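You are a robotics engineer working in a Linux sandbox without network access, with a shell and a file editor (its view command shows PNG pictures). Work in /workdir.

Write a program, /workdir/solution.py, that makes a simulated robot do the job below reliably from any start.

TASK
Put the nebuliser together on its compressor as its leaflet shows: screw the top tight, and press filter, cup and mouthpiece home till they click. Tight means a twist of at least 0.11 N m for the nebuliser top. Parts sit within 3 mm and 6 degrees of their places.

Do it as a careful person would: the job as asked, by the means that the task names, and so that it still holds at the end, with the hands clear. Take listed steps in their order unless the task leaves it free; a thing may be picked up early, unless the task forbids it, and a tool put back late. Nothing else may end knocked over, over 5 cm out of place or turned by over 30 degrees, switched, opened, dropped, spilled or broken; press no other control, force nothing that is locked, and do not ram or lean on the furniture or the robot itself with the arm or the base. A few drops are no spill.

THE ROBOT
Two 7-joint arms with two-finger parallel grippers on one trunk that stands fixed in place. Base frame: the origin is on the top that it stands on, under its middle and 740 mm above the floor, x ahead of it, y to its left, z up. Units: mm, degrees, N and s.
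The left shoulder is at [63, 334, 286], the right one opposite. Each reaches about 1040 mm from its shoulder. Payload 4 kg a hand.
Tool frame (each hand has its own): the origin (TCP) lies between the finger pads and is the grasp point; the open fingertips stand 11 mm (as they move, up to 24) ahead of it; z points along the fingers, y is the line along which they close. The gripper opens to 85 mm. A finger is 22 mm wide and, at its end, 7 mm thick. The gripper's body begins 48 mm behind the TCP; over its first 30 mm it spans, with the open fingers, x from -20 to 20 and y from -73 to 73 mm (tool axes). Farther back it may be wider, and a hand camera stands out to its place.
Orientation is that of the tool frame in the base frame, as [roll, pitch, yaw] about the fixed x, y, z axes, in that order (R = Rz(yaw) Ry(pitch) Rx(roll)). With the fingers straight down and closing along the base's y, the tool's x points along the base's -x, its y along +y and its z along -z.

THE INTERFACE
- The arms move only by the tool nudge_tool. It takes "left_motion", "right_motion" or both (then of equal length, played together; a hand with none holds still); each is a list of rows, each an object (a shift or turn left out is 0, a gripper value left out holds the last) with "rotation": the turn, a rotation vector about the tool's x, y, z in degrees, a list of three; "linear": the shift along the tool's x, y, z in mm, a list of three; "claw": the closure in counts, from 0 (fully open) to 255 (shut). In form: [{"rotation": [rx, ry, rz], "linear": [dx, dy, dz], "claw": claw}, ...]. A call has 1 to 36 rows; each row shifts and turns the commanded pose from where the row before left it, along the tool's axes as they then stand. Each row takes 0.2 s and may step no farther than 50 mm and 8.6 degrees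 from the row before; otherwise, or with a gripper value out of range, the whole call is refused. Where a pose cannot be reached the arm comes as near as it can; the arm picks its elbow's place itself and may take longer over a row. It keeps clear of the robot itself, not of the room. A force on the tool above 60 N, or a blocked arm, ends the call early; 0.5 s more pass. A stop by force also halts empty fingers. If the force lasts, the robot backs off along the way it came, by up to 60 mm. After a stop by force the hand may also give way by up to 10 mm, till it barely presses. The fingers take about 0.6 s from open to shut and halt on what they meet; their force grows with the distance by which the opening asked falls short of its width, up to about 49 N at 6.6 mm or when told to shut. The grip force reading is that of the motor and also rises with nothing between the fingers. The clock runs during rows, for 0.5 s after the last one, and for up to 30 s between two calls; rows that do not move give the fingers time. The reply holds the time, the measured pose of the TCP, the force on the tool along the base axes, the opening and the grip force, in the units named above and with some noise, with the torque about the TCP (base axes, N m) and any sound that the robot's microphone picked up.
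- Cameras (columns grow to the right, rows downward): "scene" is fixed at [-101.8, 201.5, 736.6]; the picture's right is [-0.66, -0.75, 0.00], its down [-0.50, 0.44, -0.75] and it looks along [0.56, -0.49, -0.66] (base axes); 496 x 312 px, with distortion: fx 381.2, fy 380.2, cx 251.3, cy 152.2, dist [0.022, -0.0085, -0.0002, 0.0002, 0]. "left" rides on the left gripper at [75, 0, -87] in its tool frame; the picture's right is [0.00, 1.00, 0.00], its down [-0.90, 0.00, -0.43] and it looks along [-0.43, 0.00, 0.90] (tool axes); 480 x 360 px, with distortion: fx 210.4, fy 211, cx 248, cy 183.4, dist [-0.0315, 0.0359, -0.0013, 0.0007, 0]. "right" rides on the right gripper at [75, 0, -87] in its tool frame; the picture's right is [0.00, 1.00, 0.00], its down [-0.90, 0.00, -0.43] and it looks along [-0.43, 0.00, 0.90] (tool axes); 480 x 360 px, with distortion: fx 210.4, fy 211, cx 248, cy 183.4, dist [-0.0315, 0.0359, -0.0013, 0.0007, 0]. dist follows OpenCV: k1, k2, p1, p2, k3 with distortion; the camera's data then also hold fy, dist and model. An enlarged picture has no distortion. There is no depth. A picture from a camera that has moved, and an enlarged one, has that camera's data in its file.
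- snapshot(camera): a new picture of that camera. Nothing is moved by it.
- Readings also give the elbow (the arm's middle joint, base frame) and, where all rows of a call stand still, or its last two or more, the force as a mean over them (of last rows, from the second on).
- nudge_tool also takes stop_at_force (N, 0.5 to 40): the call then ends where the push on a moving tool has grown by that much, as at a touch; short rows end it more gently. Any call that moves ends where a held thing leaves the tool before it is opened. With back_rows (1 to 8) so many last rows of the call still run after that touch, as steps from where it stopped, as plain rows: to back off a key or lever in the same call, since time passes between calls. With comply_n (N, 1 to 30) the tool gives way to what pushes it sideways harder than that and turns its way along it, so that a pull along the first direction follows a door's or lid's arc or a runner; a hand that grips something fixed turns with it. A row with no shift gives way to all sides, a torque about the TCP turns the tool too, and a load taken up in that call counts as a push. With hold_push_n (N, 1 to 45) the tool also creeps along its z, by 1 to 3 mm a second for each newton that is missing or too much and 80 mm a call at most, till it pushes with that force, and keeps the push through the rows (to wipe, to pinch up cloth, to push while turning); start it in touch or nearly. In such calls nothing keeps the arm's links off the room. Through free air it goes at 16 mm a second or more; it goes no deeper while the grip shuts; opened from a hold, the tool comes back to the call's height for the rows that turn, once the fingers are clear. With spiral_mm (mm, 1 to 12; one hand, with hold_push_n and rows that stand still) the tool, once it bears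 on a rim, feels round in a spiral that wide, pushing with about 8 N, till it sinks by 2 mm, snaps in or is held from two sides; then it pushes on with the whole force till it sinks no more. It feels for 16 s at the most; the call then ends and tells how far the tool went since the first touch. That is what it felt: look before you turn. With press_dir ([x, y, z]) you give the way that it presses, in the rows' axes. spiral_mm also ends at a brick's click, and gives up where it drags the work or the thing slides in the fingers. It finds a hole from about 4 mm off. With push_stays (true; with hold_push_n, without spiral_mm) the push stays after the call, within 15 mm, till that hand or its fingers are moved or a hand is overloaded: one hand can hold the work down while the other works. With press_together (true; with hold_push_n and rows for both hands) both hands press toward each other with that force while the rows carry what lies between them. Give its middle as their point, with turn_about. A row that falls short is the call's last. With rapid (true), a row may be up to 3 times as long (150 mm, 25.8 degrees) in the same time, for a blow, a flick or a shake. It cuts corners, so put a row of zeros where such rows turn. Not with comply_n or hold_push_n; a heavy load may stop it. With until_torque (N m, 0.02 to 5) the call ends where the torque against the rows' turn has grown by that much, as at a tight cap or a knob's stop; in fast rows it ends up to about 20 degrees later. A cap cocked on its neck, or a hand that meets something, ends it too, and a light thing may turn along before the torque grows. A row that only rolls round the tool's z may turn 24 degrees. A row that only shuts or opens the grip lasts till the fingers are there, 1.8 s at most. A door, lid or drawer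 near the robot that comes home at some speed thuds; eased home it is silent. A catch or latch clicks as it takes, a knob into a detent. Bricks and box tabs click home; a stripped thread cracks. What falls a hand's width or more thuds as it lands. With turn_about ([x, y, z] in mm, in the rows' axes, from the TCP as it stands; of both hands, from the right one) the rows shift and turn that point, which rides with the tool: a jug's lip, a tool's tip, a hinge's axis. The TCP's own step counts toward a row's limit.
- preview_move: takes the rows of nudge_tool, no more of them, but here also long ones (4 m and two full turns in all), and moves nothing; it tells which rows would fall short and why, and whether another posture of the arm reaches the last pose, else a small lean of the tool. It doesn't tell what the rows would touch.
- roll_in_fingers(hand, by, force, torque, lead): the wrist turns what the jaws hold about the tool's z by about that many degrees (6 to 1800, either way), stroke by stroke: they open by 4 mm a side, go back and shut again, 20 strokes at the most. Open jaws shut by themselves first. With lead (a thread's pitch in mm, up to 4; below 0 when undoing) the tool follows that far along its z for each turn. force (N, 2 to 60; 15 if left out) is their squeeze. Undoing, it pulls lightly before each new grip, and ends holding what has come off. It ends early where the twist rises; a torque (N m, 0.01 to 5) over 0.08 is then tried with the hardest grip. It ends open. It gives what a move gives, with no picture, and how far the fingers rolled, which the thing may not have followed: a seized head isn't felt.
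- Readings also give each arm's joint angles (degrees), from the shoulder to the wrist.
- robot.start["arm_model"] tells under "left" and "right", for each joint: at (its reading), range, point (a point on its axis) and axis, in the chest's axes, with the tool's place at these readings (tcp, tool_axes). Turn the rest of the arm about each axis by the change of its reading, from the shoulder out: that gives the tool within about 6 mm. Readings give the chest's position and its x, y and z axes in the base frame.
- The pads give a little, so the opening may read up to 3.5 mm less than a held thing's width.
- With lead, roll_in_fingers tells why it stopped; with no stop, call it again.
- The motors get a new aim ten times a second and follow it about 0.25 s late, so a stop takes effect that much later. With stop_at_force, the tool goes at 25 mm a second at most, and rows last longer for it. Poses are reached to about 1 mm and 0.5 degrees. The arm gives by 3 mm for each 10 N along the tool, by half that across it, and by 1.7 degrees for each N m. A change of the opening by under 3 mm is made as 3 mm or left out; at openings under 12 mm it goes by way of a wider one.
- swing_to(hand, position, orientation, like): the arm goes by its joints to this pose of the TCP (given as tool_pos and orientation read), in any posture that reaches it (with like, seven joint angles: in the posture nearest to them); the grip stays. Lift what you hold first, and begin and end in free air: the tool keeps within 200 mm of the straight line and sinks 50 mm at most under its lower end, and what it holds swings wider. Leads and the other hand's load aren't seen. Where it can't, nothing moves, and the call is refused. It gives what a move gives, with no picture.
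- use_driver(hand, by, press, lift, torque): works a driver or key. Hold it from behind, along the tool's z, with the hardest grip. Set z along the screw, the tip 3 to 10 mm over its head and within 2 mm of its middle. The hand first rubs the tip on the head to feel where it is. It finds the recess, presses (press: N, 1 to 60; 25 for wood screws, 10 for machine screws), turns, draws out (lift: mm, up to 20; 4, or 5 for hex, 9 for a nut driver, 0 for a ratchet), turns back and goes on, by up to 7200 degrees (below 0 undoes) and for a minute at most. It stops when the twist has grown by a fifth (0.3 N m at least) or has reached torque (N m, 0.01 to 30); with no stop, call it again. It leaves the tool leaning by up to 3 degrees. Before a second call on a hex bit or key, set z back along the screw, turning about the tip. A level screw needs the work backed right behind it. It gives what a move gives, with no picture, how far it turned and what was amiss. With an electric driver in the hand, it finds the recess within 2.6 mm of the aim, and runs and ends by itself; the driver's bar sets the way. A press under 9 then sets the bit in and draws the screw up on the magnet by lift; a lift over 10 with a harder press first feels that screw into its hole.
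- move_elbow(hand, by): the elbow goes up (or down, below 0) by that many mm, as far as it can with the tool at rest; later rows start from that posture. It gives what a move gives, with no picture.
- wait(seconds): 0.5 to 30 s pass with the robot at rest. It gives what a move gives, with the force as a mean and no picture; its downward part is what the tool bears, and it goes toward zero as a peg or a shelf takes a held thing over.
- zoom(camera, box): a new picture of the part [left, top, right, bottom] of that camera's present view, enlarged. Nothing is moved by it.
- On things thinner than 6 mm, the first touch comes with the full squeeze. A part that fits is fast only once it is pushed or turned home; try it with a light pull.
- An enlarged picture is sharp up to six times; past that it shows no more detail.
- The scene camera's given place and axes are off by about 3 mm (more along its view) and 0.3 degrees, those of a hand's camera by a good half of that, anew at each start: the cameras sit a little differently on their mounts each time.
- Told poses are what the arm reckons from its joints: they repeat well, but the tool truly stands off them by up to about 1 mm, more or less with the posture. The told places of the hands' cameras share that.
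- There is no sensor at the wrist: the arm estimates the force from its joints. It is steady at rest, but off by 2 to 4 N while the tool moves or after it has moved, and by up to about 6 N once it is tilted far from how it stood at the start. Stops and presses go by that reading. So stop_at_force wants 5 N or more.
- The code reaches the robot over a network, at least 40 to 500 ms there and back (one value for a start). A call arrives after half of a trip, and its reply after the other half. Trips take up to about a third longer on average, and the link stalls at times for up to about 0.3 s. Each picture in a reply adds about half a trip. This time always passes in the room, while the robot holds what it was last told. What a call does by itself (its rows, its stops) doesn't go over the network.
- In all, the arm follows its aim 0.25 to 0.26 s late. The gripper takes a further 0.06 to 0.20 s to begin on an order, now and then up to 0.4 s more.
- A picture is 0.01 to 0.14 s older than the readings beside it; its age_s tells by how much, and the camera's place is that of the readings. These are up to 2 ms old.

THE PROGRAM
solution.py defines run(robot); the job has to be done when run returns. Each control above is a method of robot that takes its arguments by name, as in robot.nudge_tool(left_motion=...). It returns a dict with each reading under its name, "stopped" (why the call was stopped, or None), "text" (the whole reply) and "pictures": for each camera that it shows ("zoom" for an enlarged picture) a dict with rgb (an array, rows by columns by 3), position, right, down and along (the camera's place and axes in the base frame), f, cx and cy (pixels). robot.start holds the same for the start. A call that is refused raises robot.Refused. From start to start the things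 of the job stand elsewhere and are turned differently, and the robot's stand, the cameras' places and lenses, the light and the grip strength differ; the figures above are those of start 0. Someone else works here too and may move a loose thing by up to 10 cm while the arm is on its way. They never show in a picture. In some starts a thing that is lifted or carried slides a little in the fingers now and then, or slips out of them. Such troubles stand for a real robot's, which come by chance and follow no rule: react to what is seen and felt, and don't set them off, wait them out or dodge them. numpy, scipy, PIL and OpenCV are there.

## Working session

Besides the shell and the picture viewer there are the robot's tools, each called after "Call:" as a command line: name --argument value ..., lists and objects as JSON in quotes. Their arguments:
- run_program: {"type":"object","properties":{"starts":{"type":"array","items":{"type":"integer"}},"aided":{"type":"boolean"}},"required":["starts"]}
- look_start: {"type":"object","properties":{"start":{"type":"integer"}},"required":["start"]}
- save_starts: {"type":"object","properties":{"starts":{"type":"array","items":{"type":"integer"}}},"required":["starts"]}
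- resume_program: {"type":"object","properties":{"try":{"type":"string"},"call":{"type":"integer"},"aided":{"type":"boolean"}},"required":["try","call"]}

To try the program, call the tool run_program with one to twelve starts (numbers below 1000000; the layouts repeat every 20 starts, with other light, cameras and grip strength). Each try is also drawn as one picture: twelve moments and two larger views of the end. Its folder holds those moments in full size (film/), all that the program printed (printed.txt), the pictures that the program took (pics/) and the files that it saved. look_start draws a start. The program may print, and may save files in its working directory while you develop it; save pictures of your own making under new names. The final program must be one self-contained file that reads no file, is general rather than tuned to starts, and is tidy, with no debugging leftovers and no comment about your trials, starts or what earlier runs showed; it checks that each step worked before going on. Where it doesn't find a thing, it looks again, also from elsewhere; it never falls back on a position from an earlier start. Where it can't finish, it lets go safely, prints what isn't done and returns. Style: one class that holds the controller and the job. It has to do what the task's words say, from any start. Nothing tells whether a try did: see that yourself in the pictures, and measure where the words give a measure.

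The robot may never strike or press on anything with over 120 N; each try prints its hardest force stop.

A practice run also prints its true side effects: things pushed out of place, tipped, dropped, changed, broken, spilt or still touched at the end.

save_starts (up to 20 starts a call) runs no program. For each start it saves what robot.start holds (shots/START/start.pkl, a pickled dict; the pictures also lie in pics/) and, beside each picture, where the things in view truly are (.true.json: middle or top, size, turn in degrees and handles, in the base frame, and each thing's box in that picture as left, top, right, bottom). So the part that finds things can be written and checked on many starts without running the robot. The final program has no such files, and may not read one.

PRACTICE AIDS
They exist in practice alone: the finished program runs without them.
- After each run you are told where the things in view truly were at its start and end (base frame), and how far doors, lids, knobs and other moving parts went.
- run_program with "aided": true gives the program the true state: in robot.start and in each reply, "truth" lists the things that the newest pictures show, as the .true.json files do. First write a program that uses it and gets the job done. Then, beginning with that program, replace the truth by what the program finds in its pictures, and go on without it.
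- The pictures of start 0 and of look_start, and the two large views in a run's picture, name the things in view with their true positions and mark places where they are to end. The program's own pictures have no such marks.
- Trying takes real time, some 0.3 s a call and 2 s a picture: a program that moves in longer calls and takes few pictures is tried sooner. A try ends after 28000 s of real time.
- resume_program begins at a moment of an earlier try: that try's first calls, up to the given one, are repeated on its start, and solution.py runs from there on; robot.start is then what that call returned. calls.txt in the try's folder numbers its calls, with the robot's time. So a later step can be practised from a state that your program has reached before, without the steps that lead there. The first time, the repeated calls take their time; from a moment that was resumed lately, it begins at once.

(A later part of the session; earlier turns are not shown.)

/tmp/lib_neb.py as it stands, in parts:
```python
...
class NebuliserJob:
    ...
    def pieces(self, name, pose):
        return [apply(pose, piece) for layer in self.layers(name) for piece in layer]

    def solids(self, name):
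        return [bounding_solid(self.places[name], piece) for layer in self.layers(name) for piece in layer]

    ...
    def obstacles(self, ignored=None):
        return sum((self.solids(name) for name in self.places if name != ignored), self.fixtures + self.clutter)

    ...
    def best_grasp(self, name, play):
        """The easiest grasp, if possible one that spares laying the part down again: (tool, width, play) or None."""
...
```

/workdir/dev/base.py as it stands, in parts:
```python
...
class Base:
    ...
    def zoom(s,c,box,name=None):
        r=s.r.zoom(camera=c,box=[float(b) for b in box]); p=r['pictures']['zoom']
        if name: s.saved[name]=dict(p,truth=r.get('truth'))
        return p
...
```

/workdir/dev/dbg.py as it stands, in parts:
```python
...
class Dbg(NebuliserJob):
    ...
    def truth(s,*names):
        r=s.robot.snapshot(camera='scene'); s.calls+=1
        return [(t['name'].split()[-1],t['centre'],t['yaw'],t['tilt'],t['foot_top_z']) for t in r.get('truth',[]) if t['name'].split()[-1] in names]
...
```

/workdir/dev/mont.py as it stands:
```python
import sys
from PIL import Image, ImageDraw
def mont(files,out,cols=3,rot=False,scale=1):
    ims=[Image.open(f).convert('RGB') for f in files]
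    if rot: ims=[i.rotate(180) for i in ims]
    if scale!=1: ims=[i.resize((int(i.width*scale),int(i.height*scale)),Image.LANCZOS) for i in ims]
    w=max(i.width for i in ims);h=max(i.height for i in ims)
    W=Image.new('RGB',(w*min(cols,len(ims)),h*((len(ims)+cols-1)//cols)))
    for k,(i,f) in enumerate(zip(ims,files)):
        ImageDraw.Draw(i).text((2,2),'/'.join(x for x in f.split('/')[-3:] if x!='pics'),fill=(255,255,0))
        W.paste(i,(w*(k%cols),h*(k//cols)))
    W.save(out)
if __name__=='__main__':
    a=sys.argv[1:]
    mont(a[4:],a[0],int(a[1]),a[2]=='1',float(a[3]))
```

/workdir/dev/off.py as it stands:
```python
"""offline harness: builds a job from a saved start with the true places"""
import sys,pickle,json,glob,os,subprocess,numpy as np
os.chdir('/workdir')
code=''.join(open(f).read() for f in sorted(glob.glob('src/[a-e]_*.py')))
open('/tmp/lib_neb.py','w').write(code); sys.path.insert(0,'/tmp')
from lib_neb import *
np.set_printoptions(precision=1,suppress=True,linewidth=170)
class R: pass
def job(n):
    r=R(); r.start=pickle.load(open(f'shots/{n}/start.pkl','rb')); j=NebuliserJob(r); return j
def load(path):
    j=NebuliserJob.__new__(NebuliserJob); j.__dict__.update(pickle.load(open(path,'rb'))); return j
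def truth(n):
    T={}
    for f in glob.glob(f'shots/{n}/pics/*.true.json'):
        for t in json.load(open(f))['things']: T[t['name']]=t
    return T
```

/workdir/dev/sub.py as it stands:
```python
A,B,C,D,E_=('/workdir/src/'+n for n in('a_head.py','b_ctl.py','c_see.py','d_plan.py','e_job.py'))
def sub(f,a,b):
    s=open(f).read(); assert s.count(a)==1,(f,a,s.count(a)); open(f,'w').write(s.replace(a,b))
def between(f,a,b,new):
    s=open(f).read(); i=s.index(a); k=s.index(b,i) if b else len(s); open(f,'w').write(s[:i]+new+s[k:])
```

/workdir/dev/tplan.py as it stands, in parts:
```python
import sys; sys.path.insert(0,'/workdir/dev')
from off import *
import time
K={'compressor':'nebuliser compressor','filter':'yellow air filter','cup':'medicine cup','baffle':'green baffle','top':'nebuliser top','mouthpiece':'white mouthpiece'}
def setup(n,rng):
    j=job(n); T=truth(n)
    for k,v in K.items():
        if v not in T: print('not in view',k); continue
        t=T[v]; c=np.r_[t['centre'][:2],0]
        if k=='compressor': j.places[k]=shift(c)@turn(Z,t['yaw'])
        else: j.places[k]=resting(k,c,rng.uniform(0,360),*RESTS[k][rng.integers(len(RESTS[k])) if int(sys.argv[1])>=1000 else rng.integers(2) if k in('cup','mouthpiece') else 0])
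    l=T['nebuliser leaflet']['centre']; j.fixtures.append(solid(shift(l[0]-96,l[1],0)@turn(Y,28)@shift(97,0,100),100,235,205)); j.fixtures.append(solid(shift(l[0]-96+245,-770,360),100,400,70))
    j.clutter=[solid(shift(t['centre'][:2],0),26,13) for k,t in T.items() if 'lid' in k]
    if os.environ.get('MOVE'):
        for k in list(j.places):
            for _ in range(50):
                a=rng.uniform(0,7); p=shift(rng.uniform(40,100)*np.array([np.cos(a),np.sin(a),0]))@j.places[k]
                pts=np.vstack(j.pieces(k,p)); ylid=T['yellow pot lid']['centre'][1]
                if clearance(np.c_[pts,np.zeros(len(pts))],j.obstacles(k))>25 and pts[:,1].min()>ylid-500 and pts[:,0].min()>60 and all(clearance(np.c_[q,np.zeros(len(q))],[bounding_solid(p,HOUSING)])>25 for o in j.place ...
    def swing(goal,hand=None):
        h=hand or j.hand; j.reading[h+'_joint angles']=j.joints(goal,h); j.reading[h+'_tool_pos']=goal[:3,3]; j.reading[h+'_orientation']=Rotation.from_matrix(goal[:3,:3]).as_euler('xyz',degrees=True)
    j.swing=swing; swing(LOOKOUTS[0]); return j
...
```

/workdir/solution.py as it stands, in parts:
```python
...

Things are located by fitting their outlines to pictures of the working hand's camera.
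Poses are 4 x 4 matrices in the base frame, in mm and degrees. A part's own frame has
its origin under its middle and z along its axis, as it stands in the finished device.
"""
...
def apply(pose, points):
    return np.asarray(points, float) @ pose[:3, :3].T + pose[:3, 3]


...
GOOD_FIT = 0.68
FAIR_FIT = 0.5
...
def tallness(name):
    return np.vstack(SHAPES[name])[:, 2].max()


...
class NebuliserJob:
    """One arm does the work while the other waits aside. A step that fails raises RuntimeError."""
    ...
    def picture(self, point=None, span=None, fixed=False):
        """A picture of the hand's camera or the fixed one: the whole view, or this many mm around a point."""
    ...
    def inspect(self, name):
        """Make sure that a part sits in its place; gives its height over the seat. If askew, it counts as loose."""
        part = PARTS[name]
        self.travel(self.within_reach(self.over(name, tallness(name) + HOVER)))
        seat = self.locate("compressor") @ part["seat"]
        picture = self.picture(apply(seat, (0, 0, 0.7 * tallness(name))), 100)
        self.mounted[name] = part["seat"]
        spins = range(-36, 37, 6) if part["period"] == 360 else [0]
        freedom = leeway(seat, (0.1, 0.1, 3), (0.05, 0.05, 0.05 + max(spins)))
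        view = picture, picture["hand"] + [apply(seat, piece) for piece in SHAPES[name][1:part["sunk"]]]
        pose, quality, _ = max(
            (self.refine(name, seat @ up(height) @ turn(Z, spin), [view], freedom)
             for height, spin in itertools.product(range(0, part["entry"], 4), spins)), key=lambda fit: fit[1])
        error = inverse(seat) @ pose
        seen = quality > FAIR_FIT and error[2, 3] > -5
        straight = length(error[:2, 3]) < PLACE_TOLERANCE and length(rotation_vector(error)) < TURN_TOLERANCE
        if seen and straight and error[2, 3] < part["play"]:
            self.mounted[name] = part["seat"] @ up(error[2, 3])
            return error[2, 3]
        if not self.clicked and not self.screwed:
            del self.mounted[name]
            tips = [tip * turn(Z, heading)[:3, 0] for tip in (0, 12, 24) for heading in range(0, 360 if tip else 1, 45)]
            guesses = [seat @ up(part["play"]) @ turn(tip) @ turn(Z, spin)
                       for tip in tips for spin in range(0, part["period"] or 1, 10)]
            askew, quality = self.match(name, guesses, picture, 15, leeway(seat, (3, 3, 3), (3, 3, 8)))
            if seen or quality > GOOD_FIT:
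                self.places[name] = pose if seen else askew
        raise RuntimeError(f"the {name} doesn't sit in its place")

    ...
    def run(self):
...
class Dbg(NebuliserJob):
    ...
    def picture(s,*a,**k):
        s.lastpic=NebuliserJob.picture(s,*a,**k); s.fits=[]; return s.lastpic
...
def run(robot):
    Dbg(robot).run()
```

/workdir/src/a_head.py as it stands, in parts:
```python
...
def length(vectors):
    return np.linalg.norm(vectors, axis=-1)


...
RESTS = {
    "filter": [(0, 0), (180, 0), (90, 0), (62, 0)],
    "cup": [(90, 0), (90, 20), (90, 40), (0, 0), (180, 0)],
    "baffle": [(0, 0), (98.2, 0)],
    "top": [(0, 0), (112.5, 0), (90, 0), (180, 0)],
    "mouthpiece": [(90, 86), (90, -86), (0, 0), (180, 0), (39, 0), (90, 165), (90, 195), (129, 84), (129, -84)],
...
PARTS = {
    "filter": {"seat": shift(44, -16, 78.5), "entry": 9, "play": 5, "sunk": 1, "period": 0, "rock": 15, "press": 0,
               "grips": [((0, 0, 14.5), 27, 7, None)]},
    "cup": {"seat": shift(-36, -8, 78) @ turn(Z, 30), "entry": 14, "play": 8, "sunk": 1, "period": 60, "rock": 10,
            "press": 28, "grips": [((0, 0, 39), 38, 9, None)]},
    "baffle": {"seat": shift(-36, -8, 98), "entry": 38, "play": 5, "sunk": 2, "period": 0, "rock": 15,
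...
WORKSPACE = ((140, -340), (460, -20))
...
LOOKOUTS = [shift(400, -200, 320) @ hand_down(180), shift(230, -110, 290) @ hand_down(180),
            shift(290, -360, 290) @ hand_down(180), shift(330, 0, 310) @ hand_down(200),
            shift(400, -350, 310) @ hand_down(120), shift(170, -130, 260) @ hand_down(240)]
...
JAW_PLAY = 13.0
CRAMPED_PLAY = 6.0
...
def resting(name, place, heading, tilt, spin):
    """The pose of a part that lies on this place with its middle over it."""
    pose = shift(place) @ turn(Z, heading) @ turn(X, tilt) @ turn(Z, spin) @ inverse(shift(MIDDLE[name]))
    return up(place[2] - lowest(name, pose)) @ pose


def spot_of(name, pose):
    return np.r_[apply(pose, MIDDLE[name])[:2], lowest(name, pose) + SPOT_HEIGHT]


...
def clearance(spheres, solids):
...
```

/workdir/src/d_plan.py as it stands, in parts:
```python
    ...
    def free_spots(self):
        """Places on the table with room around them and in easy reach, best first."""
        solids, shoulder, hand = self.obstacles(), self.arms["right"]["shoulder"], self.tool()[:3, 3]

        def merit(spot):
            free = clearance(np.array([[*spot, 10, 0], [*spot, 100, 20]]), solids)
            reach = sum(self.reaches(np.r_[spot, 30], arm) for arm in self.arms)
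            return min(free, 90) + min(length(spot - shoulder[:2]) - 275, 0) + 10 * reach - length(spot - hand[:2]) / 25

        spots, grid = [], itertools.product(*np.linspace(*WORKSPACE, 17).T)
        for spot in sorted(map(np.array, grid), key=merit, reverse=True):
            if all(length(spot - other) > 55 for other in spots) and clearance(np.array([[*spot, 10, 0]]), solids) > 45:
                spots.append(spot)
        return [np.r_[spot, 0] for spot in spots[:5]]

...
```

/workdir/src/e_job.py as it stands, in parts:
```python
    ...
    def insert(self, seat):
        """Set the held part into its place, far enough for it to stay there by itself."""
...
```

```bash
cd /workdir && cat > dev/tcover.py <<'E'
"""offline: which landing places of dropped parts can't be grasped"""
import sys; sys.path.insert(0,'/workdir/dev')
from tplan import *
tot=bad=0
for n in map(int,sys.argv[2:]):
    rng=np.random.default_rng(n); j=setup(n,rng); T=truth(n); base=dict(j.places); ylid=T['yellow pot lid']['centre'][1]
    for it in range(40):
        name=rng.choice(list(PARTS),p=[.08,.3,.08,.08,.46])
        if name not in base: continue
        order=list(PARTS); k=order.index(name)
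        j.places={a:b for a,b in base.items() if a=='compressor' or order.index(a)>k}; j.mounted={a:PARTS[a]['seat'] for a in order[:k]}
        src=base[name][:2,3] if rng.random()<.5 else np.array([300,-190])+rng.normal(0,70,2)
        d=rng.normal(0,60,2); r=RESTS[name][rng.integers(2) if name in('cup','mouthpiece') else rng.integers(len(RESTS[name]))]; h=rng.uniform(0,360); p=None
        for s in np.linspace(0,1,12):
            q=resting(name,np.r_[src+s*d,0],h,*r); pts=np.vstack(j.pieces(name,q))
            if clearance(np.c_[pts,np.zeros(len(pts))],j.obstacles())<rng.uniform(0,15): break
            p=q
        if p is None or p[1,3]<ylid-490 or p[0,3]<-20: continue
        j.places[name]=p; tot+=1; ok=False
        for hand in('right','left'):
            j.hand=hand; j.swing(LOOKOUTS[0])
            if j.best_grasp(name,JAW_PLAY) or j.best_grasp(name,CRAMPED_PLAY): ok=True; break
        if not ok:
            bad+=1; pts=np.c_[np.vstack(j.pieces(name,p)),np.zeros(len(pts))]
            near={'trunk':j.fixtures[:3],'left':j.fixtures[3:7],'foot':j.fixtures[7:9],'leaf':j.fixtures[9:],'lids':j.clutter,**{a:j.solids(a) for a in j.places if a!=name}}
            print(n,name,r,spot_of(name,p)[:2].round(),{a:round(clearance(pts,b)) for a,b in near.items() if clearance(pts,b)<60},flush=True)
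print(bad,tot)
E
cd dev; (timeout 560 python3 tcover.py 0 0 1 2 3 4 5 6 7 8 9 > /tmp/c1.txt 2>&1 & timeout 560 python3 tcover.py 0 10 11 12 13 14 15 16 17 18 19 > /tmp/c2.txt 2>&1; wait); grep -v "not in view" /tmp/c1.txt /tmp/c2.txt -h
```

```text
1 cup (90, 20) [62. 61.] {'trunk': 9, 'left': 35}
1 mouthpiece (90, -86) [ 256. -247.] {'compressor': 2}
7 mouthpiece (90, 86) [ 147. -283.] {'foot': 11}
3 263
17 mouthpiece (90, 86) [  39. -248.] {'foot': 10}
17 mouthpiece (90, 86) [  41. -251.] {'foot': 10}
17 mouthpiece (90, 86) [  47. -242.] {'foot': 15}
3 314
```

```bash
cd /workdir/dev && python3 - <<'E'
from sub import *
sub(D,'''        """Places on the table with room around them and in easy reach, best first."""''','''        """Places on the table with room around them, in easy reach and away from its edge, best first."""''')
sub(D,'''            return min(free, 90) + min(length(spot - shoulder[:2]) - 275, 0) + 10 * reach - length(spot - hand[:2]) / 25
''','''            cramp, brink = max(275 - length(spot - shoulder[:2]), 0), max(WORKSPACE[0][1] + 90 - spot[1], 0)
            return min(free, 90) + 10 * reach - cramp - brink / 3 - length(spot - hand[:2]) / 25
''')
E
(timeout 550 python3 tflow.py 0 7 0 1 2 3 4 5 6 7 8 9 > /tmp/c1.txt 2>&1 & MOVE=1 timeout 550 python3 tflow.py 0 8 10 11 12 13 14 15 16 17 18 19 > /tmp/c2.txt 2>&1; wait); grep -v "not in view" /tmp/c1.txt /tmp/c2.txt -h | tail -20
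```

```text
(no output)
```

```bash
cd /workdir/dev && python3 - <<'E'
from sub import *
sub(E_,'''        picture = self.picture(apply(seat, (0, 0, 0.7 * tallness(name))), 100)
        self.mounted[name] = part["seat"]
''','''        picture = self.picture(apply(seat, (0, 0, 0.7 * tallness(name))), 100)
        least = FAIR_FIT if name in self.mounted else GOOD_FIT
        self.mounted[name] = part["seat"]
''')
sub(E_,'''        seen = quality > FAIR_FIT and''','''        seen = quality > least and''')
sub(A,'''Things are located by fitting their outlines to pictures of the working hand's camera.
''','''Things are located by fitting their outlines to pictures of the working hand's camera.
A part that lies on its side is stood up on the table first, in as many grasps as it takes.
''')
E
cat > final.sh <<'E'
#!/bin/bash
cd /workdir; { cat src/[a-e]_*.py; printf '\n\ndef run(robot):\n    NebuliserJob(robot).run()\n'; } > solution.py
python3 - <<'P'
import ast,re
s=open('/workdir/solution.py').read(); t=ast.parse(s)
names=[n.name for n in ast.walk(t) if isinstance(n,ast.FunctionDef)]+[x.id for n in t.body if isinstance(n,ast.Assign) for x in ast.walk(n.targets[0]) if isinstance(x,ast.Name)]
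print('unused',[n for n in names if len(re.findall(r'\b'+n+r'\b',s))<2 and n!='__init__'])
for f in ast.walk(t):
    if isinstance(f,ast.FunctionDef):
        st={x.id for x in ast.walk(f) if isinstance(x,ast.Name) and isinstance(x.ctx,ast.Store)}|{a.arg for a in f.args.args}; ld={x.id for x in ast.walk(f) if isinstance(x,ast.Name) and isinstance(x.ctx,ast.Load)}
        if st-ld-{'_'}: print(f.name,st-ld-{'_'})
L=s.split('\n'); print('long',[i+1 for i,l in enumerate(L) if len(l)>120],'lines',len(L))
print('words',re.findall(r'.*(?:truth|open\(|debug|trial|TODO).*',s))
for i,l in enumerate(L):
    if l.startswith(('def ','class ')) and not(L[i-1]==L[i-2]=='' and L[i-3]): print('blank',i+1)
    if l.startswith(('    # ---','    def ')) and L[i-1] and '"""' not in L[i-1]: print('blank',i+1)
import sys; sys.path.insert(0,'/workdir'); import solution
P
E
chmod +x final.sh; ./final.sh; cd ..; grep -l "crack" runs/0[3-4]*/log.txt | wc -l; grep -ho "heard: [a-z ,]*" runs/04*/log.txt | sort | uniq -c; cp -r src old/v45
```

```text
unused []
outline {'keep'}
find_leaflet {'self'}
room {'self'}
long [] lines 1265
words []
0
     69 heard: snap
     14 heard: thud
      1 heard: thud, thud
```

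Call:
run_program --starts '[207,208,209,210,211,212,213,214,215,216,217,219]'

```text
start 207: the program ran to its end; ended at 631 s after 457 calls; force stops 0; side effects: none; picture: runs/045_start207/film.png
truly, at the start (base frame, mm): nebuliser compressor middle [294.0, -161.0, 46.0], turned 162.0 degrees; green baffle middle [236.0, -38.0, 28.0], turned -80.0 degrees; yellow air filter middle [308.0, -280.0, 11.0], turned -26.0 degrees; medicine cup middle [141.0, -180.0, 19.0], turned 46.0 degrees; nebuliser top middle [191.0, -413.0, 23.0], turned -40.0 degrees; white mouthpiece middle [283.0, -355.0, 13.0], turned 148.0 degrees; nebuliser leaflet middle [535.0, -151.0, 133.0], turned -85.0 degrees; yellow pot lid middle [350.0, 57.0, 6.0], turned -65.0 degrees; teal pot lid middle [419.0, 133.0, 6.0], turned -54.0 degrees; blue pot lid middle [273.0, 58.0, 6.0], turned -87.0 degrees; red pot lid middle [348.0, 132.0, 6.0], turned -76.0 degrees
truly, at the end (base frame, mm): nebuliser compressor middle [296.0, -159.0, 46.0], turned 158.0 degrees; yellow air filter middle [261.0, -127.0, 89.0], turned 93.0 degrees; medicine cup middle [332.0, -165.0, 107.0], turned -82.0 degrees; nebuliser top middle [332.0, -165.0, 147.0], turned -152.0 degrees; white mouthpiece middle [337.0, -152.0, 169.0], turned 157.0 degrees; nebuliser leaflet middle [535.0, -151.0, 133.0], turned -85.0 degrees; carousel leaflet middle [577.0, 330.0, 133.0], turned -90.0 degrees; carousel base middle [308.0, 290.0, 41.0], turned -90.0 degrees; yellow pot lid middle [350.0, 57.0, 6.0], turned -65.0 degrees; blue pot lid middle [273.0, 58.0, 6.0], turned -87.0 degrees
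Setback: the top has slipped out of the hand.
The nebuliser is put together.

start 208: the program ran to its end; ended at 606 s after 400 calls; force stops 0; side effects: none; picture: runs/045_start208/film.png
truly, at the start (base frame, mm): nebuliser compressor middle [413.0, -72.0, 46.0], turned 111.0 degrees; green baffle middle [192.0, 3.0, 28.0], turned 91.0 degrees; yellow air filter middle [290.0, -77.0, 11.0], turned 82.0 degrees; medicine cup middle [243.0, -206.0, 19.0], turned -61.0 degrees; nebuliser top middle [364.0, -302.0, 23.0], turned 52.0 degrees; white mouthpiece middle [138.0, -78.0, 13.0], turned 167.0 degrees; nebuliser leaflet middle [623.0, -189.0, 133.0], turned -90.0 degrees; yellow pot lid middle [400.0, 107.0, 6.0], turned -65.0 degrees; teal pot lid middle [469.0, 183.0, 6.0], turned -54.0 degrees; red pot lid middle [398.0, 182.0, 6.0], turned -76.0 degrees; blue pot lid middle [323.0, 108.0, 6.0], turned -87.0 degrees; purple pot lid middle [322.0, 181.0, 6.0], turned -98.0 degrees; orange pot lid middle [254.0, 109.0, 6.0], turned -109.0 degrees; carousel leaflet middle [627.0, 380.0, 133.0], turned -90.0 degrees; green pot lid middle [256.0, 180.0, 6.0], turned -120.0 degrees
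truly, at the end (base frame, mm): nebuliser compressor middle [414.0, -71.0, 46.0], turned 108.0 degrees; yellow air filter middle [416.0, -24.0, 89.0], turned 85.0 degrees; medicine cup middle [432.0, -103.0, 107.0], turned -133.0 degrees; nebuliser top middle [432.0, -103.0, 147.0], turned -95.0 degrees; white mouthpiece middle [445.0, -99.0, 169.0], turned 108.0 degrees; nebuliser leaflet middle [623.0, -189.0, 133.0], turned -90.0 degrees; carousel base middle [358.0, 340.0, 41.0], turned -90.0 degrees; carousel leaflet middle [627.0, 380.0, 133.0], turned -90.0 degrees; yellow pot lid middle [400.0, 107.0, 6.0], turned -65.0 degrees; purple pot lid middle [322.0, 181.0, 6.0], turned -98.0 degrees; red pot lid middle [398.0, 182.0, 6.0], turned -76.0 degrees; blue pot lid middle [323.0, 108.0, 6.0], turned -87.0 degrees; green pot lid middle [256.0, 180.0, 6.0], turned -120.0 degrees
The nebuliser is put together.

start 209: the program ran to its end; ended at 658 s after 432 calls; force stops 0; side effects: none; picture: runs/045_start209/film.png
truly, at the start (base frame, mm): nebuliser compressor middle [374.0, -94.0, 46.0], turned -80.0 degrees; green baffle middle [364.0, -287.0, 28.0], turned 105.0 degrees; yellow air filter middle [266.0, -217.0, 11.0], turned -167.0 degrees; medicine cup middle [173.0, -354.0, 19.0], turned -12.0 degrees; nebuliser top middle [166.0, -289.0, 23.0], turned 100.0 degrees; white mouthpiece middle [203.0, -141.0, 13.0], turned 89.0 degrees; nebuliser leaflet middle [571.0, -211.0, 133.0], turned -92.0 degrees; yellow pot lid middle [350.0, 57.0, 6.0], turned -65.0 degrees; teal pot lid middle [419.0, 133.0, 6.0], turned -54.0 degrees; blue pot lid middle [273.0, 58.0, 6.0], turned -87.0 degrees; red pot lid middle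 [348.0, 132.0, 6.0], turned -76.0 degrees
truly, at the end (base frame, mm): nebuliser compressor middle [371.0, -94.0, 46.0], turned -84.0 degrees; green baffle middle [360.0, -60.0, 126.0], turned 111.0 degrees; yellow air filter middle [360.0, -140.0, 89.0], turned -145.0 degrees; medicine cup middle [360.0, -60.0, 107.0], turned 36.0 degrees; nebuliser top middle [360.0, -60.0, 147.0], turned -59.0 degrees; white mouthpiece middle [346.0, -61.0, 169.0], turned -84.0 degrees; nebuliser leaflet middle [571.0, -211.0, 133.0], turned -92.0 degrees; carousel leaflet middle [577.0, 330.0, 133.0], turned -90.0 degrees; carousel base middle [308.0, 290.0, 41.0], turned -90.0 degrees; yellow pot lid middle [350.0, 57.0, 6.0], turned -65.0 degrees; blue pot lid middle [273.0, 58.0, 6.0], turned -87.0 degrees
Setback: the cup is no longer where it was.
The nebuliser is put together.

start 210: the program ran to its end; ended at 532 s after 379 calls; force stops 0; side effects: none; picture: runs/045_start210/film.png
truly, at the start (base frame, mm): nebuliser compressor middle [438.0, -154.0, 46.0], turned -90.0 degrees; green baffle middle [301.0, -23.0, 28.0], turned 91.0 degrees; yellow air filter middle [409.0, -319.0, 11.0], turned 71.0 degrees; medicine cup middle [292.0, -222.0, 19.0], turned -33.0 degrees; nebuliser top middle [240.0, -348.0, 23.0], turned 9.0 degrees; white mouthpiece middle [247.0, -117.0, 13.0], turned -126.0 degrees; nebuliser leaflet middle [621.0, -233.0, 133.0], turned -89.0 degrees; yellow pot lid middle [400.0, 57.0, 6.0], turned -65.0 degrees; teal pot lid middle [469.0, 133.0, 6.0], turned -54.0 degrees; blue pot lid middle [323.0, 58.0, 6.0], turned -87.0 degrees; red pot lid middle [398.0, 132.0, 6.0], turned -76.0 degrees; purple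 pot lid middle [322.0, 131.0, 6.0], turned -98.0 degrees; orange pot lid middle [254.0, 59.0, 6.0], turned -109.0 degrees
truly, at the end (base frame, mm): nebuliser compressor middle [438.0, -154.0, 46.0], turned -90.0 degrees; yellow air filter middle [422.0, -198.0, 89.0], turned 41.0 degrees; medicine cup middle [430.0, -118.0, 107.0], turned 89.0 degrees; nebuliser top middle [430.0, -118.0, 147.0], turned -136.0 degrees; white mouthpiece middle [416.0, -118.0, 169.0], turned -90.0 degrees; nebuliser leaflet middle [621.0, -233.0, 133.0], turned -89.0 degrees; carousel base middle [358.0, 290.0, 41.0], turned -90.0 degrees; yellow pot lid middle [400.0, 57.0, 6.0], turned -65.0 degrees; blue pot lid middle [323.0, 58.0, 6.0], turned -87.0 degrees; orange pot lid middle [254.0, 59.0, 6.0], turned -109.0 degrees; carousel leaflet middle [627.0, 330.0, 133.0], turned -90.0 degrees
Setback: the cup has slipped out of the hand.
The nebuliser is put together.

start 211: the program ran to its end; ended at 533 s after 380 calls; force stops 0; side effects: none; picture: runs/045_start211/film.png
truly, at the start (base frame, mm): nebuliser compressor middle [414.0, -80.0, 46.0], turned 71.0 degrees; green baffle middle [459.0, -230.0, 28.0], turned 137.0 degrees; yellow air filter middle [381.0, -275.0, 11.0], turned 106.0 degrees; medicine cup middle [145.0, -127.0, 19.0], turned -4.0 degrees; nebuliser top middle [277.0, -182.0, 23.0], turned 54.0 degrees; white mouthpiece middle [172.0, -232.0, 13.0], turned 106.0 degrees; nebuliser leaflet middle [621.0, -162.0, 133.0], turned -92.0 degrees; yellow pot lid middle [400.0, 107.0, 6.0], turned -65.0 degrees; blue pot lid middle [323.0, 108.0, 6.0], turned -87.0 degrees; teal pot lid middle [469.0, 183.0, 6.0],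 turned -54.0 degrees; red pot lid middle [398.0, 182.0, 6.0], turned -76.0 degrees
truly, at the end (base frame, mm): nebuliser compressor middle [414.0, -80.0, 46.0], turned 68.0 degrees; green baffle middle [408.0, -117.0, 126.0], turned -169.0 degrees; yellow air filter middle [445.0, -45.0, 89.0], turned 130.0 degrees; medicine cup middle [408.0, -117.0, 107.0], turned -112.0 degrees; nebuliser top middle [408.0, -117.0, 147.0], turned -178.0 degrees; white mouthpiece middle [421.0, -122.0, 169.0], turned 68.0 degrees; nebuliser leaflet middle [621.0, -162.0, 133.0], turned -92.0 degrees; carousel base middle [358.0, 340.0, 41.0], turned -90.0 degrees; carousel leaflet middle [627.0, 380.0, 133.0], turned -90.0 degrees; yellow pot lid middle [400.0, 107.0, 6.0], turned -65.0 degrees; purple pot lid middle [322.0, 181.0, 6.0], turned -98.0 degrees; red pot lid middle [398.0, 182.0, 6.0], turned -76.0 degrees; blue pot lid middle [323.0, 108.0, 6.0], turned -87.0 degrees; green pot lid middle [256.0, 180.0, 6.0], turned -120.0 degrees
The nebuliser is put together.

start 212: the program ran to its end; ended at 564 s after 399 calls; force stops 0; side effects: none; picture: runs/045_start212/film.png
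truly, at the start (base frame, mm): nebuliser compressor middle [256.0, -78.0, 46.0], turned 4.0 degrees; green baffle middle [263.0, 33.0, 28.0], turned 56.0 degrees; yellow air filter middle [106.0, -176.0, 11.0], turned -85.0 degrees; medicine cup middle [169.0, -243.0, 19.0], turned -13.0 degrees; nebuliser top middle [106.0, -111.0, 23.0], turned -132.0 degrees; white mouthpiece middle [338.0, -252.0, 13.0], turned 170.0 degrees; nebuliser leaflet middle [520.0, -140.0, 133.0], turned -86.0 degrees; yellow pot lid middle [300.0, 107.0, 6.0], turned -65.0 degrees; teal pot lid middle [369.0, 183.0, 6.0], turned -54.0 degrees
truly, at the end (base frame, mm): nebuliser compressor middle [322.0, -93.0, 46.0], turned -13.0 degrees; green baffle middle [285.0, -93.0, 126.0], turned 43.0 degrees; yellow air filter middle [361.0, -119.0, 89.0], turned -128.0 degrees; medicine cup middle [285.0, -93.0, 107.0], turned -12.0 degrees; nebuliser top middle [285.0, -93.0, 147.0], turned 20.0 degrees; white mouthpiece middle [282.0, -106.0, 169.0], turned -13.0 degrees; nebuliser leaflet middle [520.0, -140.0, 133.0], turned -86.0 degrees; carousel leaflet middle [527.0, 380.0, 133.0], turned -90.0 degrees; carousel base middle [258.0, 340.0, 41.0], turned -90.0 degrees; red pot lid middle [298.0, 182.0, 6.0], turned -76.0 degrees; teal pot lid middle [369.0, 183.0, 6.0], turned -54.0 degrees; yellow pot lid middle [300.0, 107.0, 6.0], turned -65.0 degrees
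Setback: the compressor is no longer where it was.
The nebuliser is put together.

start 213: the program ran to its end; ended at 691 s after 473 calls; force stops 0; side effects: none; picture: runs/045_start213/film.png
truly, at the start (base frame, mm): nebuliser compressor middle [408.0, -230.0, 46.0], turned 98.0 degrees; green baffle middle [296.0, -199.0, 28.0], turned -32.0 degrees; yellow air filter middle [441.0, -19.0, 11.0], turned -70.0 degrees; medicine cup middle [198.0, -339.0, 19.0], turned 163.0 degrees; nebuliser top middle [189.0, -118.0, 23.0], turned -91.0 degrees; white mouthpiece middle [278.0, -13.0, 13.0], turned -8.0 degrees; nebuliser leaflet middle [616.0, -133.0, 133.0], turned -91.0 degrees; yellow pot lid middle [400.0, 107.0, 6.0], turned -65.0 degrees; blue pot lid middle [323.0, 108.0, 6.0], turned -87.0 degrees; teal pot lid middle [469.0, 183.0, 6.0], turned -54.0 degrees; red pot lid middle [398.0, 182.0, 6.0], turned -76.0 degrees; purple pot lid middle [322.0, 181.0, 6.0], turned -98.0 degrees; orange pot lid middle [254.0, 109.0, 6.0], turned -109.0 degrees
truly, at the end (base frame, mm): nebuliser compressor middle [409.0, -230.0, 46.0], turned 98.0 degrees; green baffle middle [421.0, -265.0, 126.0], turned -50.0 degrees; yellow air filter middle [419.0, -185.0, 89.0], turned -78.0 degrees; medicine cup middle [422.0, -265.0, 107.0], turned -22.0 degrees; nebuliser top middle [422.0, -265.0, 147.0], turned 142.0 degrees; white mouthpiece middle [435.0, -263.0, 170.0], turned 98.0 degrees; nebuliser leaflet middle [616.0, -133.0, 133.0], turned -91.0 degrees; carousel base middle [358.0, 340.0, 41.0], turned -90.0 degrees; carousel leaflet middle [627.0, 380.0, 133.0], turned -90.0 degrees; yellow pot lid middle [400.0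, 107.0, 6.0], turned -65.0 degrees; purple pot lid middle [322.0, 181.0, 6.0], turned -98.0 degrees; red pot lid middle [398.0, 182.0, 6.0], turned -76.0 degrees; blue pot lid middle [323.0, 108.0, 6.0], turned -87.0 degrees; green pot lid middle [256.0, 180.0, 6.0], turned -120.0 degrees
Setback: the cup doesn't lie as it was seen.
Setback: the top has slipped out of the hand.
Setback: the top has slipped out of the hand.
The nebuliser is put together.

start 214: the program ran to its end; ended at 525 s after 404 calls; force stops 0; side effects: none; picture: runs/045_start214/film.png
truly, at the start (base frame, mm): nebuliser compressor middle [409.0, -113.0, 46.0], turned 175.0 degrees; green baffle middle [190.0, -378.0, 28.0], turned -103.0 degrees; yellow air filter middle [340.0, -402.0, 11.0], turned 154.0 degrees; medicine cup middle [234.0, -243.0, 19.0], turned 37.0 degrees; nebuliser top middle [399.0, -268.0, 23.0], turned 30.0 degrees; white mouthpiece middle [241.0, -123.0, 13.0], turned 13.0 degrees; yellow pot lid middle [400.0, 7.0, 6.0], turned -65.0 degrees; teal pot lid middle [469.0, 83.0, 6.0], turned -54.0 degrees; red pot lid middle [398.0, 82.0, 6.0], turned -76.0 degrees; nebuliser leaflet middle [611.0, -229.0, 133.0], turned -89.0 degrees; blue pot lid middle [323.0, 8.0, 6.0], turned -87.0 degrees; purple pot lid middle [322.0, 81.0, 6.0], turned -98.0 degrees; orange pot lid middle [254.0, 9.0, 6.0], turned -109.0 degrees; green pot lid middle [256.0, 80.0, 6.0], turned -120.0 degrees; carousel leaflet middle [627.0, 280.0, 133.0], turned -90.0 degrees
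truly, at the end (base frame, mm): nebuliser compressor middle [408.0, -112.0, 46.0], turned 172.0 degrees; yellow air filter middle [367.0, -90.0, 89.0], turned -153.0 degrees; medicine cup middle [445.0, -108.0, 107.0], turned -68.0 degrees; nebuliser top middle [445.0, -108.0, 147.0], turned -142.0 degrees; white mouthpiece middle [447.0, -95.0, 169.0], turned 172.0 degrees; nebuliser leaflet middle [611.0, -229.0, 133.0], turned -89.0 degrees; yellow pot lid middle [400.0, 7.0, 6.0], turned -65.0 degrees; blue pot lid middle [323.0, 8.0, 6.0], turned -87.0 degrees; orange pot lid middle [254.0, 9.0, 6.0], turned -109.0 degrees; carousel base middle [358.0, 240.0, 41.0], turned -90.0 degrees; red pot lid middle [398.0, 82.0, 6.0], turned -76.0 degrees; teal pot lid middle [469.0, 83.0, 6.0], turned -54.0 degrees; purple pot lid middle [322.0, 81.0, 6.0], turned -98.0 degrees; carousel leaflet middle [627.0, 280.0, 133.0], turned -90.0 degrees; green pot lid middle [256.0, 80.0, 6.0], turned -120.0 degrees
The nebuliser is put together.

start 215: the program ran to its end; ended at 636 s after 430 calls; force stops 0; side effects: none; picture: runs/045_start215/film.png
truly, at the start (base frame, mm): nebuliser compressor middle [297.0, -281.0, 46.0], turned -89.0 degrees; green baffle middle [328.0, -160.0, 28.0], turned 16.0 degrees; yellow air filter middle [367.0, -28.0, 11.0], turned -140.0 degrees; medicine cup middle [99.0, -90.0, 19.0], turned -14.0 degrees; nebuliser top middle [240.0, -6.0, 23.0], turned 100.0 degrees; white mouthpiece middle [194.0, -149.0, 13.0], turned 146.0 degrees; nebuliser leaflet middle [512.0, -117.0, 133.0], turned -92.0 degrees; yellow pot lid middle [300.0, 107.0, 6.0], turned -65.0 degrees; teal pot lid middle [369.0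, 183.0, 6.0], turned -54.0 degrees
truly, at the end (base frame, mm): nebuliser compressor middle [295.0, -281.0, 46.0], turned -93.0 degrees; green baffle middle [289.0, -245.0, 126.0], turned -62.0 degrees; yellow air filter middle [277.0, -324.0, 89.0], turned -172.0 degrees; medicine cup middle [289.0, -245.0, 107.0], turned 88.0 degrees; nebuliser top middle [289.0, -245.0, 147.0], turned -127.0 degrees; white mouthpiece middle [275.0, -244.0, 169.0], turned -92.0 degrees; nebuliser leaflet middle [512.0, -117.0, 133.0], turned -92.0 degrees; carousel leaflet middle [527.0, 380.0, 133.0], turned -90.0 degrees; carousel base middle [258.0, 340.0, 41.0], turned -90.0 degrees; red pot lid middle [298.0, 182.0, 6.0], turned -76.0 degrees; teal pot lid middle [369.0, 183.0, 6.0], turned -54.0 degrees; yellow pot lid middle [300.0, 107.0, 6.0], turned -65.0 degrees
The nebuliser is put together.

start 216: the program ran to its end; ended at 582 s after 423 calls; force stops 0; side effects: none; picture: runs/045_start216/film.png
truly, at the start (base frame, mm): nebuliser compressor middle [419.0, -142.0, 46.0], turned -51.0 degrees; green baffle middle [279.0, -338.0, 28.0], turned -28.0 degrees; yellow air filter middle [292.0, -283.0, 11.0], turned 76.0 degrees; medicine cup middle [168.0, -350.0, 19.0], turned -19.0 degrees; nebuliser top middle [435.0, -325.0, 23.0], turned -114.0 degrees; white mouthpiece middle [227.0, -124.0, 13.0], turned -101.0 degrees; yellow pot lid middle [400.0, 7.0, 6.0], turned -65.0 degrees; teal pot lid middle [469.0, 83.0, 6.0], turned -54.0 degrees; red pot lid middle [398.0, 82.0, 6.0], turned -76.0 degrees; blue pot lid middle [323.0, 8.0, 6.0], turned -87.0 degrees; purple pot lid middle [322.0, 81.0, 6.0], turned -98.0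 degrees; nebuliser leaflet middle [627.0, -260.0, 133.0], turned -90.0 degrees; orange pot lid middle [254.0, 9.0, 6.0], turned -109.0 degrees; green pot lid middle [256.0, 80.0, 6.0], turned -120.0 degrees; carousel leaflet middle [627.0, 280.0, 133.0], turned -90.0 degrees; carousel base middle [358.0, 240.0, 41.0], turned -90.0 degrees
truly, at the end (base frame, mm): nebuliser compressor middle [419.0, -142.0, 46.0], turned -51.0 degrees; green baffle middle [390.0, -119.0, 126.0], turned 10.0 degrees; yellow air filter middle [434.0, -186.0, 89.0], turned 55.0 degrees; medicine cup middle [390.0, -119.0, 107.0], turned 10.0 degrees; nebuliser top middle [390.0, -119.0, 147.0], turned 135.0 degrees; white mouthpiece middle [379.0, -127.0, 169.0], turned -51.0 degrees; nebuliser leaflet middle [627.0, -260.0, 133.0], turned -90.0 degrees; yellow pot lid middle [400.0, 7.0, 6.0], turned -65.0 degrees; blue pot lid middle [323.0, 8.0, 6.0], turned -87.0 degrees; orange pot lid middle [254.0, 9.0, 6.0], turned -109.0 degrees; carousel base middle [358.0, 240.0, 41.0], turned -90.0 degrees; red pot lid middle [398.0, 82.0, 6.0], turned -76.0 degrees; teal pot lid middle [469.0, 83.0, 6.0], turned -54.0 degrees; purple pot lid middle [322.0, 81.0, 6.0], turned -98.0 degrees; carousel leaflet middle [627.0, 280.0, 133.0], turned -90.0 degrees; green pot lid middle [256.0, 80.0, 6.0], turned -120.0 degrees
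Setback: the cup is no longer where it was.
The nebuliser is put together.

start 217: the program ran to its end; ended at 712 s after 414 calls; force stops 0; side effects: none; picture: runs/045_start217/film.png
truly, at the start (base frame, mm): nebuliser compressor middle [340.0, -98.0, 46.0], turned -92.0 degrees; green baffle middle [192.0, 8.0, 28.0], turned 51.0 degrees; yellow air filter middle [187.0, -91.0, 11.0], turned -3.0 degrees; medicine cup middle [212.0, -255.0, 19.0], turned 32.0 degrees; nebuliser top middle [236.0, -336.0, 23.0], turned -29.0 degrees; white mouthpiece middle [63.0, -230.0, 13.0], turned 156.0 degrees; nebuliser leaflet middle [523.0, -165.0, 133.0], turned -88.0 degrees; yellow pot lid middle [300.0, 107.0, 6.0], turned -65.0 degrees; teal pot lid middle [369.0, 183.0, 6.0], turned -54.0 degrees; blue pot lid middle [223.0, 108.0, 6.0], turned -87.0 degrees; red pot lid middle [298.0, 182.0, 6.0], turned -76.0 degrees
truly, at the end (base frame, mm): nebuliser compressor middle [338.0, -99.0, 46.0], turned -95.0 degrees; yellow air filter middle [318.0, -141.0, 89.0], turned -38.0 degrees; medicine cup middle [333.0, -62.0, 107.0], turned -35.0 degrees; nebuliser top middle [333.0, -62.0, 147.0], turned -169.0 degrees; white mouthpiece middle [320.0, -61.0, 169.0], turned -94.0 degrees; nebuliser leaflet middle [523.0, -165.0, 133.0], turned -88.0 degrees; carousel leaflet middle [527.0, 380.0, 133.0], turned -90.0 degrees; carousel base middle [258.0, 340.0, 41.0], turned -90.0 degrees; red pot lid middle [298.0, 182.0, 6.0], turned -76.0 degrees; teal pot lid middle [369.0, 183.0, 6.0], turned -54.0 degrees; yellow pot lid middle [300.0, 107.0, 6.0], turned -65.0 degrees
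Setback: the mouthpiece doesn't lie as it was seen.
The nebuliser is put together.

start 219: the program ran to its end; ended at 589 s after 382 calls; force stops 0; side effects: none; picture: runs/045_start219/film.png
truly, at the start (base frame, mm): nebuliser compressor middle [418.0, -66.0, 46.0], turned -4.0 degrees; green baffle middle [191.0, -224.0, 28.0], turned -95.0 degrees; yellow air filter middle [357.0, -262.0, 11.0], turned -33.0 degrees; medicine cup middle [224.0, -80.0, 19.0], turned -167.0 degrees; nebuliser top middle [337.0, -196.0, 23.0], turned -34.0 degrees; white mouthpiece middle [361.0, -360.0, 13.0], turned -137.0 degrees; nebuliser leaflet middle [620.0, -95.0, 133.0], turned -90.0 degrees; yellow pot lid middle [400.0, 107.0, 6.0], turned -65.0 degrees; teal pot lid middle [469.0, 183.0, 6.0], turned -54.0 degrees; red pot lid middle [398.0, 182.0, 6.0], turned -76.0 degrees; blue pot lid middle [323.0, 108.0, 6.0], turned -87.0 degrees; purple pot lid middle [322.0, 181.0, 6.0], turned -98.0 degrees; orange pot lid middle [254.0, 109.0, 6.0], turned -109.0 degrees; carousel leaflet middle [627.0, 380.0, 133.0], turned -90.0 degrees; green pot lid middle [256.0, 180.0, 6.0], turned -120.0 degrees
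truly, at the end (base frame, mm): nebuliser compressor middle [418.0, -66.0, 46.0], turned -4.0 degrees; yellow air filter middle [461.0, -85.0, 89.0], turned 22.0 degrees; medicine cup middle [382.0, -72.0, 107.0], turned -65.0 degrees; nebuliser top middle [382.0, -72.0, 147.0], turned 142.0 degrees; white mouthpiece middle [380.0, -86.0, 170.0], turned -7.0 degrees; nebuliser leaflet middle [620.0, -95.0, 133.0], turned -90.0 degrees; carousel base middle [358.0, 340.0, 41.0], turned -90.0 degrees; carousel leaflet middle [627.0, 380.0, 133.0], turned -90.0 degrees; yellow pot lid middle [400.0, 107.0, 6.0], turned -65.0 degrees; purple pot lid middle [322.0, 181.0, 6.0], turned -98.0 degrees; red pot lid middle [398.0, 182.0, 6.0], turned -76.0 degrees; blue pot lid middle [323.0, 108.0, 6.0], turned -87.0 degrees; green pot lid middle [256.0, 180.0, 6.0], turned -120.0 degrees
The nebuliser is put together.
```

```bash
cd /workdir && cp solution.py old/final_045.py && ls runs/045_start207 runs/045_start207/film && cat > dev/ends.py <<'E'
import sys,glob,os
sys.path.insert(0,'/workdir/dev')
from mont import mont
fs=[]
for d in sorted(glob.glob(f'/workdir/runs/{sys.argv[1]}_start*')):
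    z=sorted(glob.glob(d+'/pics/*zoom.png'),key=lambda f:int(os.path.basename(f).split('_')[0])); fs.append(z[-2])
mont(fs,'/tmp/m.png',4,False,0.6)
E
python3 dev/ends.py 045; cat > dev/meas.py <<'E'
import sys,numpy as np
# start cx cy cyaw  fx fy  cupx cupy cupyaw  mx my myaw
for l in sys.stdin:
    n,cx,cy,a,fx,fy,ux,uy,ua,mx,my,ma=map(float,l.split()); r=np.radians(a); R=np.array([[np.cos(r),-np.sin(r)],[np.sin(r),np.cos(r)]])
    e=lambda p,q:np.linalg.norm(np.array([cx,cy])+R@q-p)
    print(int(n),'filter %.1f cup/top %.1f mouth %.1f mm'%(e((fx,fy),(44,-16)),e((ux,uy),(-36,-8)),e((mx,my),(-36,-21.75))),'cup %+.0f mouth %+.0f deg'%((ua-a+30)%60-30,(ma-a+180)%360-180))
E
python3 dev/meas.py <<'E'
207 296 -159 158 261 -127 332 -165 -82 337 -152 157
208 414 -71 108 416 -24 432 -103 -133 445 -99 108
209 371 -94 -84 360 -140 360 -60 36 346 -61 -84
210 438 -154 -90 422 -198 430 -118 89 416 -118 -90
211 414 -80 68 445 -45 408 -117 -112 421 -122 68
212 322 -93 -13 361 -119 285 -93 -12 282 -106 -13
213 409 -230 98 419 -185 422 -265 -22 435 -263 98
214 408 -112 172 367 -90 445 -108 -68 447 -95 172
215 295 -281 -93 277 -324 289 -245 88 275 -244 -92
216 419 -142 -51 434 -186 390 -119 10 379 -127 -51
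217 338 -99 -95 318 -141 333 -62 -35 320 -61 -94
219 418 -66 -4 461 -85 382 -72 -65 380 -86 -7
E
```

```text
runs/045_start207:
calls.txt
film
film.png
pics
printed.txt
solution.py

runs/045_start207/film:
00_0s.png
01_27s.png
02_54s.png
03_86s.png
04_109s.png
05_142s.png
06_191s.png
07_247s.png
08_307s.png
09_403s.png
10_508s.png
11_631s.png
207 filter 0.7 cup/top 0.4 mouth 0.6 mm cup +0 mouth -1 deg
208 filter 0.4 cup/top 0.8 mouth 0.9 mm cup -1 mouth +0 deg
209 filter 0.6 cup/top 1.2 mouth 0.7 mm cup +0 mouth +0 deg
210 filter 0.0 cup/top 0.0 mouth 0.2 mm cup -1 mouth +0 deg
211 filter 0.4 cup/top 0.6 mouth 0.6 mm cup +0 mouth +0 deg
212 filter 0.6 cup/top 0.3 mouth 0.1 mm cup +1 mouth +0 deg
213 filter 0.8 cup/top 0.5 mouth 0.7 mm cup +0 mouth +0 deg
214 filter 0.3 cup/top 1.1 mouth 0.6 mm cup +0 mouth +0 deg
215 filter 0.3 cup/top 0.4 mouth 0.2 mm cup +1 mouth +1 deg
216 filter 0.4 cup/top 0.1 mouth 0.8 mm cup +1 mouth +0 deg
217 filter 0.5 cup/top 0.5 mouth 0.6 mm cup +0 mouth +1 deg
219 filter 0.2 cup/top 0.7 mouth 1.0 mm cup -1 mouth -3 deg
```

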